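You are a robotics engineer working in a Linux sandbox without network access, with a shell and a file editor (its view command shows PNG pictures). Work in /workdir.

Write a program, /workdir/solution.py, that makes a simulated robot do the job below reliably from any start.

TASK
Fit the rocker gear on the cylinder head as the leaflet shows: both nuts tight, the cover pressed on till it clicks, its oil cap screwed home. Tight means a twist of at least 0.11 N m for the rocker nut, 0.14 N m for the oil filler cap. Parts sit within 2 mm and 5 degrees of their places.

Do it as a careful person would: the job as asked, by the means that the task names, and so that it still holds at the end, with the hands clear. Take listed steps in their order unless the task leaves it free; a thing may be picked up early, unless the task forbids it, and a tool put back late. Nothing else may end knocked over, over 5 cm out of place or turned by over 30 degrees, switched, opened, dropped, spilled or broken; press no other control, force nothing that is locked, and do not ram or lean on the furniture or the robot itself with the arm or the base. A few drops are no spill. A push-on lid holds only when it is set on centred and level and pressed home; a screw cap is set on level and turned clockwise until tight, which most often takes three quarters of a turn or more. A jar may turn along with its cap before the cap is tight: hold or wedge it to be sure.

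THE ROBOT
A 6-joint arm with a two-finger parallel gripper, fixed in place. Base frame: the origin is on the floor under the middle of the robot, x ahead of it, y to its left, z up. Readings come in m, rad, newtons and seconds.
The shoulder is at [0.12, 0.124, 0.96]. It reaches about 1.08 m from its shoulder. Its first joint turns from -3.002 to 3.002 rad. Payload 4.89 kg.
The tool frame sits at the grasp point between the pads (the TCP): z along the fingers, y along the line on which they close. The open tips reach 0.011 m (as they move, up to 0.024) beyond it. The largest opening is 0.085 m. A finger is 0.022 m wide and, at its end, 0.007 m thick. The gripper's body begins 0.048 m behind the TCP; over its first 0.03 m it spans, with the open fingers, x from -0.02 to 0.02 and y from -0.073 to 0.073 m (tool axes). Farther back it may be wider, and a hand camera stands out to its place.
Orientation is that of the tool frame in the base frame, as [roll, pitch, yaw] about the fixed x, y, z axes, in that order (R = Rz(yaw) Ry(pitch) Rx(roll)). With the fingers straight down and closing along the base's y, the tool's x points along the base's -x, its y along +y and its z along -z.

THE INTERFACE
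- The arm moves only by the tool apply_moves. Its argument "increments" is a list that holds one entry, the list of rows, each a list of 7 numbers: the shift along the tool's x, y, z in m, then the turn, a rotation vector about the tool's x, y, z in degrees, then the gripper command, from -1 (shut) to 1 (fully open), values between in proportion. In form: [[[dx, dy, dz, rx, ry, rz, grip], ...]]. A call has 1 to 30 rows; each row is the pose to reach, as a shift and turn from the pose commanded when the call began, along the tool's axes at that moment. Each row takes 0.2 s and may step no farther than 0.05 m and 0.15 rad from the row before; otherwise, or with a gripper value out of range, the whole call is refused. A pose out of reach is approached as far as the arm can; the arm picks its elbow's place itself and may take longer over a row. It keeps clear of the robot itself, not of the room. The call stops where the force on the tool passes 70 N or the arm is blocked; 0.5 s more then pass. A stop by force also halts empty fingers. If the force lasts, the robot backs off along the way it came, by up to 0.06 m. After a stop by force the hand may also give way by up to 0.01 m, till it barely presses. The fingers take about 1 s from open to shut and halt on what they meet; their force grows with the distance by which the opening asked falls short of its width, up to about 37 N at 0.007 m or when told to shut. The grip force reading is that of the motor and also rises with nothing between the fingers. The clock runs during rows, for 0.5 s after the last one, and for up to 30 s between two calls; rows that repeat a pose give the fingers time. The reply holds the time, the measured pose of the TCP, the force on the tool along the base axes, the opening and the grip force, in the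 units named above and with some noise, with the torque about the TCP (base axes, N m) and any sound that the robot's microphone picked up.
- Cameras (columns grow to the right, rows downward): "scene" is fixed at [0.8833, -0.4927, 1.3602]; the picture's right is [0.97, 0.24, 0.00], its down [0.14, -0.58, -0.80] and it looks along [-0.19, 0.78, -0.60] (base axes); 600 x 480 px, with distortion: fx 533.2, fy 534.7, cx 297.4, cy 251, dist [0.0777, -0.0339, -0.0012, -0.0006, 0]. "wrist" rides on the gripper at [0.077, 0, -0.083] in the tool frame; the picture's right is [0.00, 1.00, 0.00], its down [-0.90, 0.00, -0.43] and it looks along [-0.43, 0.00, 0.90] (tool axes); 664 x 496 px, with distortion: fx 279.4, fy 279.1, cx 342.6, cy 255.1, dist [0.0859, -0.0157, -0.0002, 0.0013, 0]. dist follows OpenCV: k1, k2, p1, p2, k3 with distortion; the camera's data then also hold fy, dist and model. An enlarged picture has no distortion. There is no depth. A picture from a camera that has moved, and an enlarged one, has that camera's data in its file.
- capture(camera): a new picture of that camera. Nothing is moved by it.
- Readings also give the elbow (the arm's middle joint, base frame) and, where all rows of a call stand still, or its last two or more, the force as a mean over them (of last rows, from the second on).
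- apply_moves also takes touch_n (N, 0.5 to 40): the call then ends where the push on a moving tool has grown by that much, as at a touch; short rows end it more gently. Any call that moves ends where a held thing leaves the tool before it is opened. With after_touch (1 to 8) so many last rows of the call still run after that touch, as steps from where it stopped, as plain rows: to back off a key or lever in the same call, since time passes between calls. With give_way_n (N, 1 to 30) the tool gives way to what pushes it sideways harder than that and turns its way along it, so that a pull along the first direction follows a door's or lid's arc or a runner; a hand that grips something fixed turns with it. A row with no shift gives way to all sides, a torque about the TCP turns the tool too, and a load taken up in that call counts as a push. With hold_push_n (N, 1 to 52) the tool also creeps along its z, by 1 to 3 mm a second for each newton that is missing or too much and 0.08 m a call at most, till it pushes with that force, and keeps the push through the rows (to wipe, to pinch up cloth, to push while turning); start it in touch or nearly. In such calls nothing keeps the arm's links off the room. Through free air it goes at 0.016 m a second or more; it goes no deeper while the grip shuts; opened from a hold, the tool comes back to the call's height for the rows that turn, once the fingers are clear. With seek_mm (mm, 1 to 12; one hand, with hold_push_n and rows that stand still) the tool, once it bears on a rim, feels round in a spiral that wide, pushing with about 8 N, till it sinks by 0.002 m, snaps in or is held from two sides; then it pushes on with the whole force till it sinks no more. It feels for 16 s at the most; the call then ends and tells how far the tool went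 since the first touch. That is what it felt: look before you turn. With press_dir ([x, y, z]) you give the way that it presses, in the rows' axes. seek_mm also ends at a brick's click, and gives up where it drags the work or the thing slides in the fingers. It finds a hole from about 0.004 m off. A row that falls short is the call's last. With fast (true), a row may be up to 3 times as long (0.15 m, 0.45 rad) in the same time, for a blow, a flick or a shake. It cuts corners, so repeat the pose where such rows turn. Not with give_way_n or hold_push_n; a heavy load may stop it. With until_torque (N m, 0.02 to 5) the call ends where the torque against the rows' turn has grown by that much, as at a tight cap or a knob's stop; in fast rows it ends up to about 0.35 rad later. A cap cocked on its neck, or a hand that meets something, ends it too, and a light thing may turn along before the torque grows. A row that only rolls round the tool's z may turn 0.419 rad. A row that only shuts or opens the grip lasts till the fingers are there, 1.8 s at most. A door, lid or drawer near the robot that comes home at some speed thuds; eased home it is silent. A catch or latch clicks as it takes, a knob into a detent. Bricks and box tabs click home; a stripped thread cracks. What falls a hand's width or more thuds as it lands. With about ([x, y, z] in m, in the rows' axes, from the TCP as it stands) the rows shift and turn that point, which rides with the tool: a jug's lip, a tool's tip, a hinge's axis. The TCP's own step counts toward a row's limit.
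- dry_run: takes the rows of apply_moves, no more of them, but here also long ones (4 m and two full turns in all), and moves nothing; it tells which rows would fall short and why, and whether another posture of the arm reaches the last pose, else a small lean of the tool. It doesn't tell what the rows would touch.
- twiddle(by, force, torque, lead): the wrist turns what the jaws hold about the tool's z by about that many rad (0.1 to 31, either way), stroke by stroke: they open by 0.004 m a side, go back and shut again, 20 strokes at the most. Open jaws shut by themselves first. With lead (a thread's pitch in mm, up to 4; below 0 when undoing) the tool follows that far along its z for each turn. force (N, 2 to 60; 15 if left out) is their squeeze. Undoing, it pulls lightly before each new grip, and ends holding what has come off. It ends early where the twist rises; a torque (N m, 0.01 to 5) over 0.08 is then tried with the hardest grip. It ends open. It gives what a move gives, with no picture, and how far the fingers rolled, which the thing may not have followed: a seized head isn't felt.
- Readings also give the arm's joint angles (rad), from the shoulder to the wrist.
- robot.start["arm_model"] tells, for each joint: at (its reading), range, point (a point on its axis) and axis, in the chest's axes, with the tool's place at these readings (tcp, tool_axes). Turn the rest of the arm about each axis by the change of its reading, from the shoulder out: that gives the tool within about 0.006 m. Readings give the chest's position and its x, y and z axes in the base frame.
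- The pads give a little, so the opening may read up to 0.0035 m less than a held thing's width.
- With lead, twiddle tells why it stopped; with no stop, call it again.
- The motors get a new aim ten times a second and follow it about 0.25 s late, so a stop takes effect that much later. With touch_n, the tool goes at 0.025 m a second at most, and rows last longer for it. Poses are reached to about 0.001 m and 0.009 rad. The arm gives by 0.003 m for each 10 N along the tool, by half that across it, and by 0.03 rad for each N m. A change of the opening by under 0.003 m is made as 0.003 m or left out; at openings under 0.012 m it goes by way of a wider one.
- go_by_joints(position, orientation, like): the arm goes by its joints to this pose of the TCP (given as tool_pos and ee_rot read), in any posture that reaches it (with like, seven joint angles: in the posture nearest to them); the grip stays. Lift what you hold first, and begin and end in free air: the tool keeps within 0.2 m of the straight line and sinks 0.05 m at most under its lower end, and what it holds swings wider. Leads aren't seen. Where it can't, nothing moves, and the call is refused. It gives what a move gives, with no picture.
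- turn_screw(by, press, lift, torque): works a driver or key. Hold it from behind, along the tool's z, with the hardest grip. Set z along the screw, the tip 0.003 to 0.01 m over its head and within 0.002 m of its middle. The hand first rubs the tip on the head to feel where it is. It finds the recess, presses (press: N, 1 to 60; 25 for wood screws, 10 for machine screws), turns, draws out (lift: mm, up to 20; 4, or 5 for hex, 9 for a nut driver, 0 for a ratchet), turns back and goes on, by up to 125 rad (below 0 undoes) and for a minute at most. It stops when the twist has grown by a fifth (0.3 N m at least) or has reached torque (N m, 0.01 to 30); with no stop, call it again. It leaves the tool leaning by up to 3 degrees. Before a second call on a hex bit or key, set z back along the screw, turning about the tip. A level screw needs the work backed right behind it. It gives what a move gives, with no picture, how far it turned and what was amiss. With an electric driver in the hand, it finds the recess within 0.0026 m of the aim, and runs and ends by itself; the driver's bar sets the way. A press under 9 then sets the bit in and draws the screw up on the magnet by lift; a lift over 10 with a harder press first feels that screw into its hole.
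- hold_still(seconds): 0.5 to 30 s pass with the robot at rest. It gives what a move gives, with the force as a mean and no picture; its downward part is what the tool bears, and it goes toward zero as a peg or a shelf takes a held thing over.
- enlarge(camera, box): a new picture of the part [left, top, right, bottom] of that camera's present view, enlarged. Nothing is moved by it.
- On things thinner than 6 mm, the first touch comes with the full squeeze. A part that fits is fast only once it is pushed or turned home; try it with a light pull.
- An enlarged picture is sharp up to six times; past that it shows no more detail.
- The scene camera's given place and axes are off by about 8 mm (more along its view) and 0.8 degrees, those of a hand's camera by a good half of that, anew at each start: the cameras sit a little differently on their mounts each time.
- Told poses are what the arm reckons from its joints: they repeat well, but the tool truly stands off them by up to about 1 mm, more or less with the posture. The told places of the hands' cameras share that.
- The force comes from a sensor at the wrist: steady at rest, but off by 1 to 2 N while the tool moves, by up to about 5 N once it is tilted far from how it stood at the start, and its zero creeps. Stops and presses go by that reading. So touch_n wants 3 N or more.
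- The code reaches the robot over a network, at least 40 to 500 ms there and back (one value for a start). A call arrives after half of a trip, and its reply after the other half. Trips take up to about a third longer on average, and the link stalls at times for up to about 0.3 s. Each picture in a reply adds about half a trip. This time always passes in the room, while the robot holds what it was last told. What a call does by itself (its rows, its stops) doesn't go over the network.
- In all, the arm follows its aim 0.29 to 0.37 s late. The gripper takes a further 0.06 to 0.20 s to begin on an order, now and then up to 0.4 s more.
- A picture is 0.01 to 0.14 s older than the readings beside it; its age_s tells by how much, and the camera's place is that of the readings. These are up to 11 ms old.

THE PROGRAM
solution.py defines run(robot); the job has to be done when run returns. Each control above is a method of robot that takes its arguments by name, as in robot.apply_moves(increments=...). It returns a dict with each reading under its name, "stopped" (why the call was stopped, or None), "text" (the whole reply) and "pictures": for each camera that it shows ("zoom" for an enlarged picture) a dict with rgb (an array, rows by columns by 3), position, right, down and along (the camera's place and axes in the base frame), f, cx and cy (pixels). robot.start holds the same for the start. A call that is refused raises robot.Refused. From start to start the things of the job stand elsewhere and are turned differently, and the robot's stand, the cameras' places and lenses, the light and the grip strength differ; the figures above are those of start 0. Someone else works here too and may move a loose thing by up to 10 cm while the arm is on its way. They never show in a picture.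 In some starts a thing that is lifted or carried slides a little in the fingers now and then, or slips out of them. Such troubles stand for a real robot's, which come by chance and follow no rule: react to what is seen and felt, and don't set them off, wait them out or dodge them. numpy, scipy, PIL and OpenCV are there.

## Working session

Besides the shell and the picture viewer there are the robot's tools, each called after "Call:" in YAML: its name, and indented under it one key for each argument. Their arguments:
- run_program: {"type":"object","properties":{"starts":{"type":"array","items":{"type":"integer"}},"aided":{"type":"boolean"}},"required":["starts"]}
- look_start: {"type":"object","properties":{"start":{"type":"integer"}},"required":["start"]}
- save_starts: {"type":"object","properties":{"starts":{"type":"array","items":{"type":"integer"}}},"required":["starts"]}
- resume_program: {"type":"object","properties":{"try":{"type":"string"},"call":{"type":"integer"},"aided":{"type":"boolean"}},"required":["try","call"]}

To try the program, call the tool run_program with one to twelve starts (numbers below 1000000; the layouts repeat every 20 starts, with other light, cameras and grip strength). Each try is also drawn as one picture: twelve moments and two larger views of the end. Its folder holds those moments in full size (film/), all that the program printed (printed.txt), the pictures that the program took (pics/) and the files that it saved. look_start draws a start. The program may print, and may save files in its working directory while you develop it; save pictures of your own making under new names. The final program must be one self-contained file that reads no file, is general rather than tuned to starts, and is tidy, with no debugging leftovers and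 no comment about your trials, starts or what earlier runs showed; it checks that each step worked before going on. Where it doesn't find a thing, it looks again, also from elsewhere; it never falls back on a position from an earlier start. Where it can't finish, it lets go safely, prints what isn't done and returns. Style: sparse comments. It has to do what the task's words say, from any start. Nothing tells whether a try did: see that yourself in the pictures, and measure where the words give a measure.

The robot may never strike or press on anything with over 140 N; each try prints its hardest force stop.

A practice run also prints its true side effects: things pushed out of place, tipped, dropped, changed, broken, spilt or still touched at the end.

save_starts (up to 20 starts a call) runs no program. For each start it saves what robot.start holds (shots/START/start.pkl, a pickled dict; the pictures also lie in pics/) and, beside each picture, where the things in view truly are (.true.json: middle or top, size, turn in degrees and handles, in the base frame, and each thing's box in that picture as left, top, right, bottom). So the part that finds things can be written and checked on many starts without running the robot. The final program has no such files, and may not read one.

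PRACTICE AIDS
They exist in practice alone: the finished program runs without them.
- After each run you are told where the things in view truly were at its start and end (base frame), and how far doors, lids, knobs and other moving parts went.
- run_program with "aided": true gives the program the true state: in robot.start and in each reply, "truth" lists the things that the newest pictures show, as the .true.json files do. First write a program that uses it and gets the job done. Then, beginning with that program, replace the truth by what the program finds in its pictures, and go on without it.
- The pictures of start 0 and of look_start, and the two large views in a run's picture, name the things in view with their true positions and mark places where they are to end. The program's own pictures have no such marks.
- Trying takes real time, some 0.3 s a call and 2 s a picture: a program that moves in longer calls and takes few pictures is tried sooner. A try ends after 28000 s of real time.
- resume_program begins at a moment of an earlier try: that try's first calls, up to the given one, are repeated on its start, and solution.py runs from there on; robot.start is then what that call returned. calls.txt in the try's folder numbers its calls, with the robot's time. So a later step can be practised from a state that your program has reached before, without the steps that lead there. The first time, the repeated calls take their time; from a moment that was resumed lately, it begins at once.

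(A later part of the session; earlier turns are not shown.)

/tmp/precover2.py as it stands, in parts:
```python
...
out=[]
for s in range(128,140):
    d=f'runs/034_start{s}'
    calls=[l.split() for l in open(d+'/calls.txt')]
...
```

View /tmp/pre_all.png

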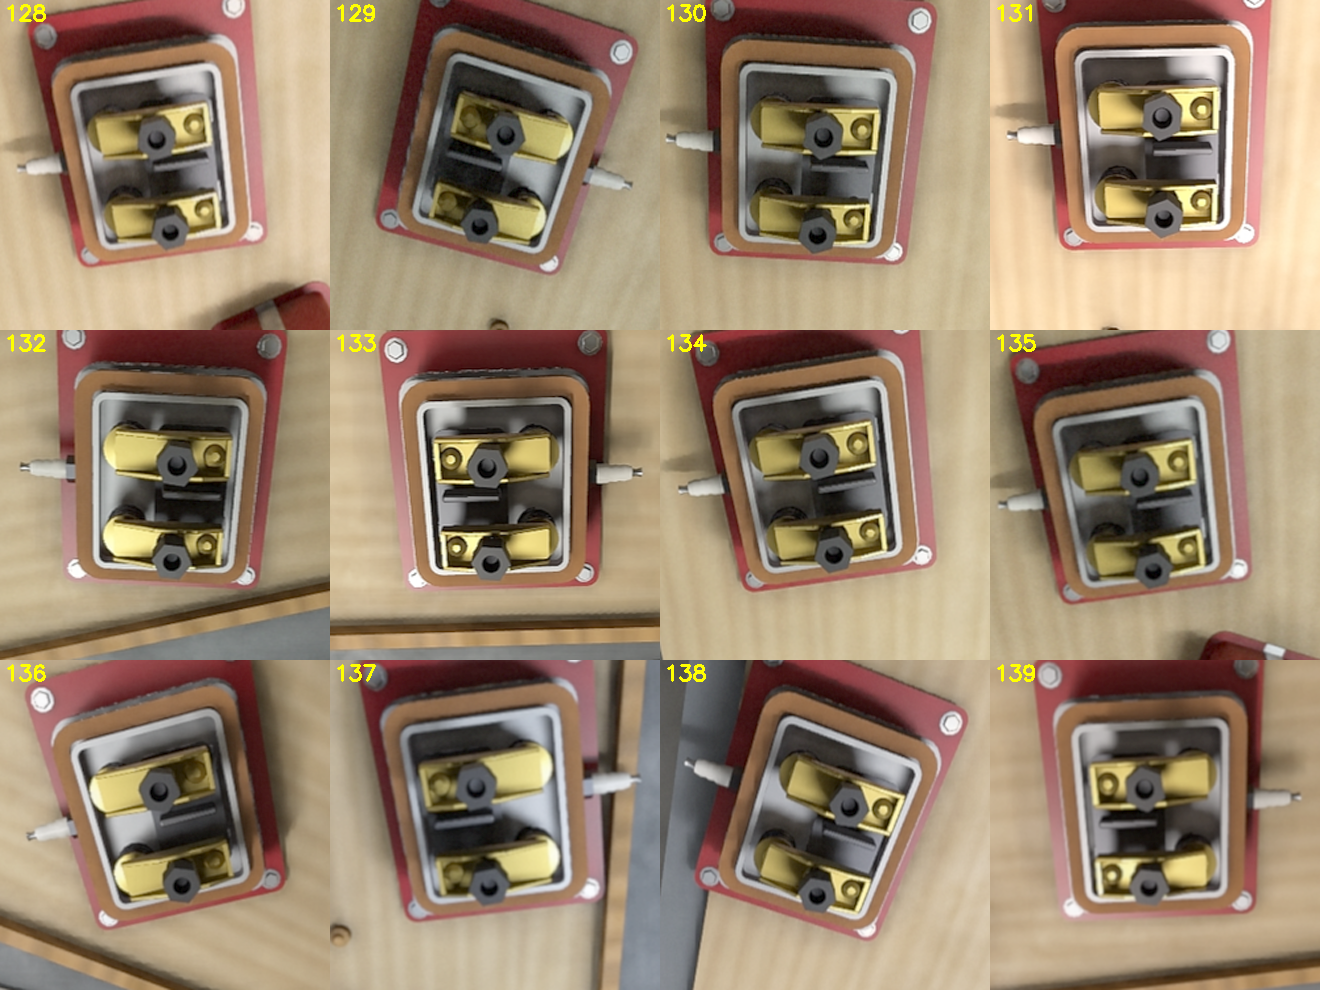

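Call:
run_program:
  starts: [140,141,142,143,144,145,146,147]
  aided: false

```text
start 140: the program ran to its end; ended at 1420 s after 519 calls; force stops 0; side effects: none; picture: runs/035_start140/film.png
truly, at the start (base frame, m): small cylinder head middle [0.701, 0.305, 0.79], turned -45.0 degrees; pushrod guide plate middle [0.506, 0.343, 0.751], turned -45.0 degrees; pushrod middle [0.41, 0.438, 0.772], turned -45.0 degrees; rocker arm middle [0.875, -0.051, 0.736], turned 10.0 degrees; rocker pivot ball middle [0.788, 0.18, 0.745], turned -45.0 degrees; pushrod middle [0.449, 0.4, 0.772], turned -45.0 degrees; rocker arm middle [0.781, 0.395, 0.74], turned 53.0 degrees; rocker pivot ball middle [0.831, 0.138, 0.745], turned -45.0 degrees; cork cover gasket middle [0.569, 0.491, 0.743], turned -45.0 degrees; rocker nut middle [0.833, 0.182, 0.741], turned 59.0 degrees; rocker nut middle [0.957, 0.238, 0.741], turned 14.0 degrees; rocker cover middle [0.965, 0.108, 0.774], turned 27.0 degrees; oil filler cap middle [0.614, 0.2, 0.74], turned -159.0 degrees
truly, at the end (base frame, m): small cylinder head middle [0.701, 0.305, 0.79], turned -45.0 degrees; cork cover gasket middle [0.707, 0.311, 0.793], turned -45.0 degrees; rocker cover middle [0.707, 0.311, 0.837], turned -45.0 degrees; oil filler cap middle [0.707, 0.311, 0.879], turned 20.0 degrees; cylinder head board middle [0.697, 0.301, 0.741], turned -45.0 degrees; cylinder head leaflet middle [0.889, 0.544, 0.853], turned -44.0 degrees
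the part left the fingers; trying again
the fingers met something on the way to the rocker nut; trying again
the fingers met something on the way to the rocker nut; trying again
the part left the fingers; trying again

start 141: the program ran to its end; ended at 1266 s after 439 calls; force stops 0; side effects: none; picture: runs/035_start141/film.png
truly, at the start (base frame, m): small cylinder head middle [0.644, -0.31, 0.79], turned -131.0 degrees; pushrod guide plate middle [0.5, -0.165, 0.751], turned -90.0 degrees; pushrod middle [0.5, -0.03, 0.772], turned -90.0 degrees; rocker arm middle [0.462, -0.516, 0.74], turned 124.0 degrees; rocker pivot ball middle [0.585, -0.48, 0.745], turned -90.0 degrees; pushrod middle [0.5, -0.085, 0.772], turned -90.0 degrees; rocker arm middle [0.477, -0.687, 0.739], turned 5.0 degrees; rocker pivot ball middle [0.585, -0.54, 0.745], turned -90.0 degrees; cork cover gasket middle [0.65, -0.105, 0.743], turned -90.0 degrees; rocker nut middle [0.445, -0.565, 0.741], turned 121.0 degrees; rocker nut middle [0.748, -0.503, 0.741], turned 141.0 degrees; rocker cover middle [0.671, -0.641, 0.774], turned -15.0 degrees; oil filler cap middle [0.427, -0.056, 0.737], turned 2.0 degrees
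truly, at the end (base frame, m): small cylinder head middle [0.644, -0.31, 0.79], turned -131.0 degrees; cork cover gasket middle [0.65, -0.316, 0.793], turned -131.0 degrees; rocker cover middle [0.651, -0.316, 0.837], turned 49.0 degrees; oil filler cap middle [0.651, -0.316, 0.879], turned 84.0 degrees; cylinder head board middle [0.605, -0.33, 0.741], turned -90.0 degrees; cylinder head leaflet middle [0.922, -0.362, 0.853], turned -96.0 degrees

start 142: the program ran to its end; ended at 1334 s after 447 calls; force stops 0; side effects: none; picture: runs/035_start142/film.png
truly, at the start (base frame, m): small cylinder head middle [0.645, 0.142, 0.79], turned -116.0 degrees; pushrod guide plate middle [0.506, 0.272, 0.751], turned -45.0 degrees; pushrod middle [0.41, 0.368, 0.772], turned -45.0 degrees; rocker arm middle [0.669, 0.343, 0.74], turned 4.0 degrees; rocker pivot ball middle [0.788, 0.11, 0.745], turned -45.0 degrees; pushrod middle [0.449, 0.329, 0.772], turned -45.0 degrees; rocker arm middle [0.83, -0.067, 0.74], turned -158.0 degrees; rocker pivot ball middle [0.831, 0.067, 0.745], turned -45.0 degrees; cork cover gasket middle [0.569, 0.421, 0.743], turned -45.0 degrees; rocker nut middle [0.943, 0.044, 0.741], turned 70.0 degrees; rocker nut middle [0.782, -0.128, 0.728], turned -47.0 degrees; rocker cover middle [0.909, 0.138, 0.774], turned -45.0 degrees; oil filler cap middle [0.812, 0.231, 0.74], turned -164.0 degrees
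truly, at the end (base frame, m): small cylinder head middle [0.645, 0.142, 0.79], turned -116.0 degrees; cork cover gasket middle [0.652, 0.138, 0.793], turned 64.0 degrees; rocker cover middle [0.653, 0.138, 0.837], turned -116.0 degrees; oil filler cap middle [0.653, 0.138, 0.879], turned -20.0 degrees; cylinder head board middle [0.697, 0.23, 0.741], turned -45.0 degrees

start 143: the program ran to its end; ended at 1259 s after 445 calls; force stops 0; side effects: none; picture: runs/035_start143/film.png
truly, at the start (base frame, m): small cylinder head middle [0.632, 0.178, 0.79], turned 130.0 degrees; pushrod guide plate middle [0.47, 0.166, 0.751], turned -45.0 degrees; pushrod middle [0.375, 0.262, 0.772], turned -45.0 degrees; rocker arm middle [0.83, 0.121, 0.74], turned -164.0 degrees; rocker pivot ball middle [0.753, 0.004, 0.745], turned -45.0 degrees; pushrod middle [0.414, 0.223, 0.772], turned -45.0 degrees; rocker arm middle [0.796, 0.042, 0.74], turned 47.0 degrees; rocker pivot ball middle [0.795, -0.039, 0.745], turned -45.0 degrees; cork cover gasket middle [0.534, 0.315, 0.743], turned -45.0 degrees; rocker nut middle [0.753, -0.18, 0.741], turned -21.0 degrees; rocker nut middle [0.74, 0.042, 0.741], turned 58.0 degrees; rocker cover middle [0.876, -0.214, 0.771], turned -163.0 degrees; oil filler cap middle [0.53, 0.035, 0.74], turned -56.0 degrees
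truly, at the end (base frame, m): small cylinder head middle [0.632, 0.178, 0.79], turned 130.0 degrees; cork cover gasket middle [0.626, 0.173, 0.793], turned -50.0 degrees; rocker cover middle [0.625, 0.173, 0.837], turned -50.0 degrees; oil filler cap middle [0.625, 0.173, 0.879], turned 95.0 degrees; cylinder head board middle [0.661, 0.124, 0.741], turned -45.0 degrees; cylinder head leaflet middle [0.915, 0.311, 0.853], turned -47.0 degrees
the part left the fingers; trying again
the part left the fingers; trying again

start 144: the program ran to its end; ended at 1225 s after 401 calls; force stops 0; side effects: none; picture: runs/035_start144/film.png
truly, at the start (base frame, m): small cylinder head middle [0.726, 0.196, 0.79], turned 38.0 degrees; pushrod guide plate middle [0.506, 0.202, 0.751], turned -45.0 degrees; pushrod middle [0.41, 0.297, 0.772], turned -45.0 degrees; rocker arm middle [0.813, 0.09, 0.74], turned 149.0 degrees; rocker pivot ball middle [0.788, 0.039, 0.745], turned -45.0 degrees; pushrod middle [0.449, 0.258, 0.772], turned -45.0 degrees; rocker arm middle [0.816, -0.072, 0.74], turned -123.0 degrees; rocker pivot ball middle [0.831, -0.004, 0.745], turned -45.0 degrees; cork cover gasket middle [0.569, 0.35, 0.743], turned -45.0 degrees; rocker nut middle [0.759, -0.141, 0.741], turned 164.0 degrees; rocker nut middle [0.879, -0.158, 0.741], turned -76.0 degrees; rocker cover middle [0.986, -0.001, 0.774], turned -64.0 degrees; oil filler cap middle [0.639, -0.035, 0.737], turned -107.0 degrees; cylinder head board middle [0.697, 0.159, 0.741], turned -45.0 degrees
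truly, at the end (base frame, m): small cylinder head middle [0.726, 0.196, 0.79], turned 38.0 degrees; cork cover gasket middle [0.721, 0.203, 0.793], turned 38.0 degrees; rocker cover middle [0.721, 0.203, 0.837], turned -142.0 degrees; oil filler cap middle [0.721, 0.203, 0.879], turned 24.0 degrees; cylinder head board middle [0.697, 0.159, 0.741], turned -45.0 degrees; cylinder head leaflet middle [0.908, 0.406, 0.853], turned -38.0 degrees

start 145: the program ran to its end; ended at 1229 s after 425 calls; force stops 0; side effects: none; picture: runs/035_start145/film.png
truly, at the start (base frame, m): small cylinder head middle [0.78, 0.285, 0.79], turned 177.0 degrees; pushrod guide plate middle [0.576, 0.272, 0.751], turned -45.0 degrees; pushrod middle [0.481, 0.368, 0.772], turned -45.0 degrees; rocker arm middle [0.658, 0.176, 0.74], turned -120.0 degrees; rocker pivot ball middle [0.859, 0.11, 0.745], turned -45.0 degrees; pushrod middle [0.52, 0.329, 0.772], turned -45.0 degrees; rocker arm middle [0.881, -0.096, 0.74], turned 160.0 degrees; rocker pivot ball middle [0.902, 0.067, 0.745], turned -45.0 degrees; cork cover gasket middle [0.64, 0.421, 0.743], turned -45.0 degrees; rocker nut middle [0.634, 0.139, 0.741], turned -14.0 degrees; rocker nut middle [0.742, 0.035, 0.741], turned -73.0 degrees; rocker cover middle [1.043, 0.046, 0.774], turned -26.0 degrees; oil filler cap middle [0.675, 0.509, 0.74], turned 120.0 degrees
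truly, at the end (base frame, m): small cylinder head middle [0.78, 0.285, 0.79], turned 177.0 degrees; cork cover gasket middle [0.78, 0.277, 0.793], turned -3.0 degrees; rocker cover middle [0.78, 0.276, 0.837], turned -3.0 degrees; oil filler cap middle [0.78, 0.276, 0.879], turned -115.0 degrees; cylinder head board middle [0.767, 0.23, 0.741], turned -45.0 degrees; cylinder head leaflet middle [1.033, 0.422, 0.853], turned -55.0 degrees
the oil cap has moved; trying again

start 146: the program ran to its end; ended at 1178 s after 419 calls; force stops 0; side effects: none; picture: runs/035_start146/film.png
truly, at the start (base frame, m): small cylinder head middle [0.74, 0.188, 0.79], turned 26.0 degrees; pushrod guide plate middle [0.506, 0.202, 0.751], turned -45.0 degrees; pushrod middle [0.41, 0.297, 0.772], turned -45.0 degrees; rocker arm middle [0.894, -0.121, 0.74], turned 36.0 degrees; rocker pivot ball middle [0.788, 0.039, 0.745], turned -45.0 degrees; pushrod middle [0.449, 0.258, 0.772], turned -45.0 degrees; rocker arm middle [0.761, -0.017, 0.74], turned 19.0 degrees; rocker pivot ball middle [0.831, -0.004, 0.745], turned -45.0 degrees; cork cover gasket middle [0.569, 0.35, 0.743], turned -45.0 degrees; rocker nut middle [0.928, -0.067, 0.741], turned -61.0 degrees; rocker nut middle [0.814, -0.155, 0.741], turned -31.0 degrees; rocker cover middle [0.931, 0.065, 0.774], turned -137.0 degrees; oil filler cap middle [0.324, 0.291, 0.737], turned 83.0 degrees; cylinder head board middle [0.697, 0.159, 0.741], turned -45.0 degrees
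truly, at the end (base frame, m): small cylinder head middle [0.74, 0.188, 0.79], turned 26.0 degrees; cork cover gasket middle [0.737, 0.195, 0.793], turned 26.0 degrees; rocker cover middle [0.736, 0.196, 0.837], turned -154.0 degrees; oil filler cap middle [0.736, 0.196, 0.879], turned 166.0 degrees; cylinder head board middle [0.697, 0.159, 0.741], turned -45.0 degrees; cylinder head leaflet middle [0.901, 0.363, 0.853], turned -45.0 degrees

start 147: the program ran to its end; ended at 1396 s after 475 calls; force stops 0; side effects: none; picture: runs/035_start147/film.png
truly, at the start (base frame, m): small cylinder head middle [0.386, -0.701, 0.79], turned -84.0 degrees; pushrod guide plate middle [0.585, -0.55, 0.751], turned -180.0 degrees; pushrod middle [0.72, -0.55, 0.772], turned -180.0 degrees; rocker arm middle [0.475, -0.54, 0.74], turned -102.0 degrees; rocker pivot ball middle [0.27, -0.635, 0.745], turned -180.0 degrees; pushrod middle [0.665, -0.55, 0.772], turned -180.0 degrees; rocker arm middle [0.083, -0.478, 0.736], turned -137.0 degrees; rocker pivot ball middle [0.21, -0.635, 0.745], turned -180.0 degrees; cork cover gasket middle [0.645, -0.7, 0.743], turned -180.0 degrees; rocker nut middle [0.191, -0.461, 0.728], turned -3.0 degrees; rocker nut middle [0.349, -0.547, 0.741], turned 147.0 degrees; rocker cover middle [0.058, -0.691, 0.774], turned 48.0 degrees; oil filler cap middle [0.352, -0.487, 0.74], turned 80.0 degrees
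truly, at the end (base frame, m): small cylinder head middle [0.386, -0.701, 0.79], turned -84.0 degrees; cork cover gasket middle [0.394, -0.7, 0.793], turned -84.0 degrees; rocker cover middle [0.395, -0.7, 0.837], turned 96.0 degrees; oil filler cap middle [0.395, -0.7, 0.879], turned -150.0 degrees; cylinder head board middle [0.42, -0.655, 0.741], turned 180.0 degrees; cylinder head leaflet middle [0.497, -0.97, 0.853], turned -176.0 degrees
the part left the fingers; trying again
the part left the fingers; trying again
```

```bash
cd /workdir && sed -e 's/range(128,140)/range(140,148)/; s/034_start/035_start/; s/(0,4,8)/(0,4)/; s/pre_all/pre_all2/' /tmp/precover2.py > /tmp/precover3.py && python3 /tmp/precover3.py; for s in $(seq 140 147); do d=runs/035_start$s; echo "$s twiddles: $(grep twiddle $d/calls.txt | awk '{printf "%s ", $1}')"; done
cat > /tmp/seq140.py <<'E'
import glob, cv2, numpy as np
d='runs/035_start140'
calls=[l.split() for l in open(d+'/calls.txt')]
pics=sorted(glob.glob(d+'/pics/*.png'))[2:]
pc=[int(c[0]) for c in calls if c[-1] in('enlarge','capture')]
tw=[int(c[0]) for c in calls if c[-1]=='twiddle']
sel=[(p,c) for p,c in zip(pics,pc) if 215<c<tw[-2]]
ims=[]
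for p,c in sel:
    im=cv2.resize(cv2.imread(p),(200,150)); im=np.clip((im/255.)**0.75*255,0,255).astype(np.uint8)
    cv2.putText(im,str(c),(2,14),0,0.5,(0,255,255),1); ims.append(im)
while len(ims)%8: ims.append(np.zeros_like(ims[0]))
cv2.imwrite('/tmp/seq140.png',np.vstack([np.hstack(ims[i:i+8]) for i in range(0,len(ims),8)]))
E
python3 /tmp/seq140.py
```

```text
140 twiddles: 304 305 306 389 390 391 516 
141 twiddles: 278 279 280 313 314 315 436 
142 twiddles: 305 306 307 341 342 343 444 
143 twiddles: 280 281 282 339 340 341 442 
144 twiddles: 258 259 260 293 294 295 398 
145 twiddles: 258 259 260 293 294 295 422 
146 twiddles: 256 257 258 291 292 293 416 
147 twiddles: 289 290 291 368 369 370 472 
```

View /tmp/pre_all2.png

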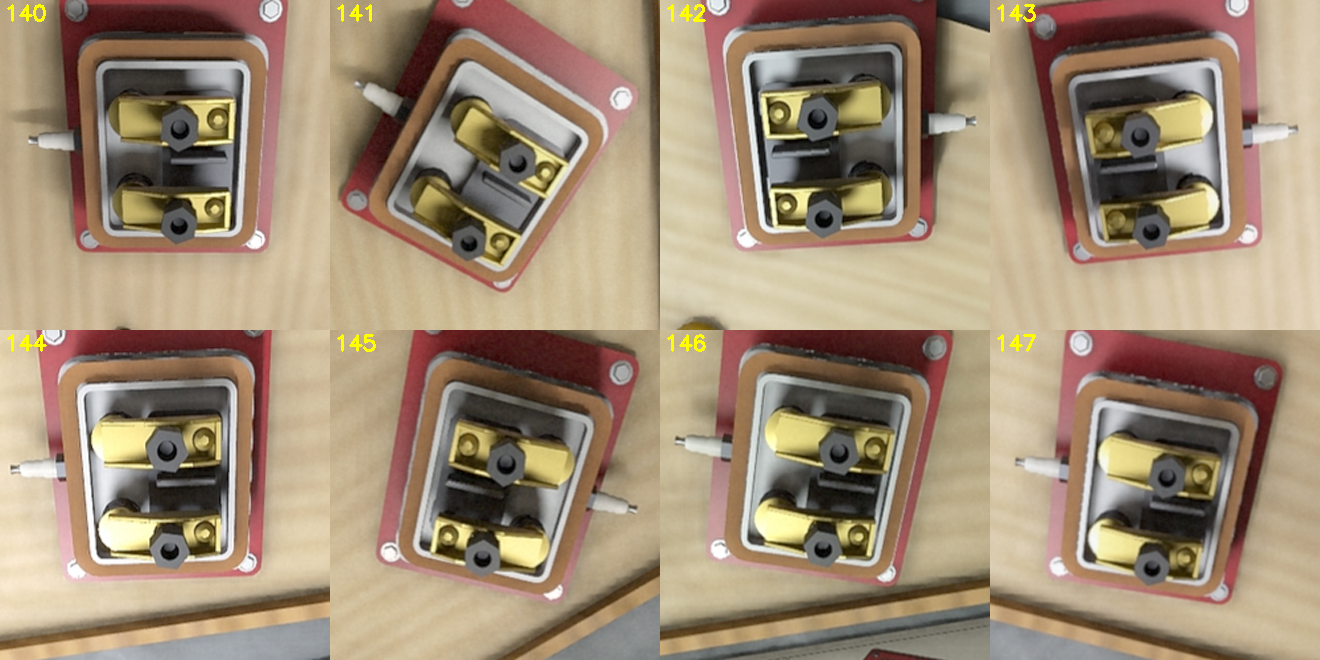

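View /tmp/seq140.png

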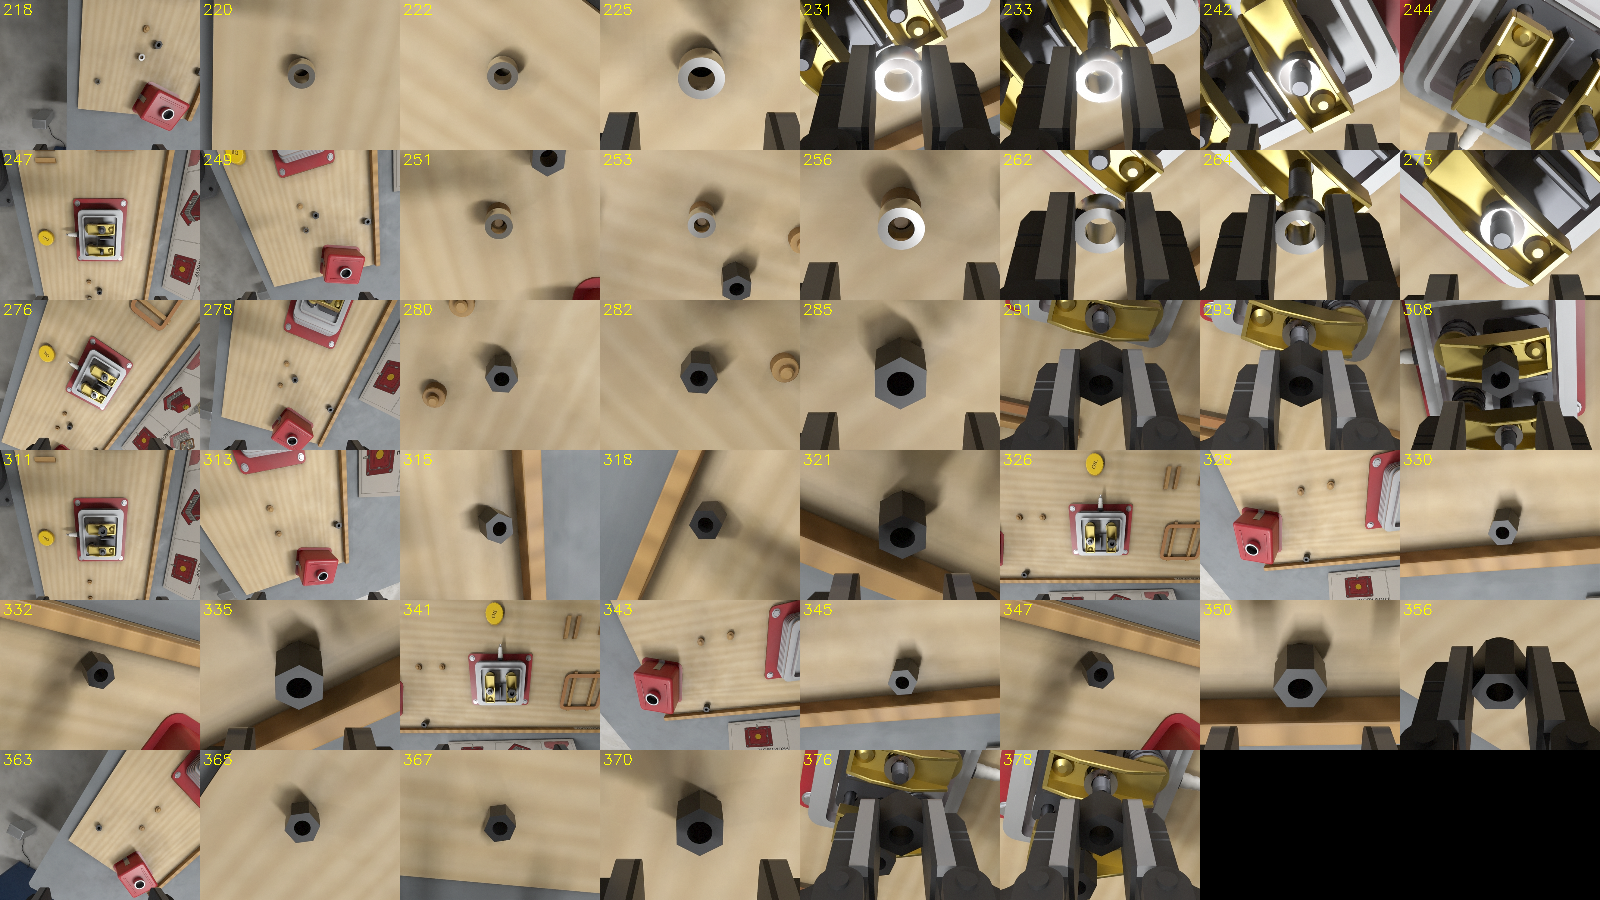

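```bash
cd /workdir && cmp solution.py dev/final_034.py && cmp solution.py runs/035_start147/solution.py && echo unchanged; grep -nE "open\(|pickle|truth|np\.load|imread|imwrite" solution.py; cat runs/03[45]_start*/printed.txt | sort | uniq -c; grep -l "left the fingers" runs/03[45]_start*/printed.txt | wc -l
```

```text
unchanged
      2 the fingers met something on the way to the rocker nut; trying again
      1 the oil cap has moved; trying again
     18 the part left the fingers; trying again
      2 the rocker nut has moved; trying again
9
```

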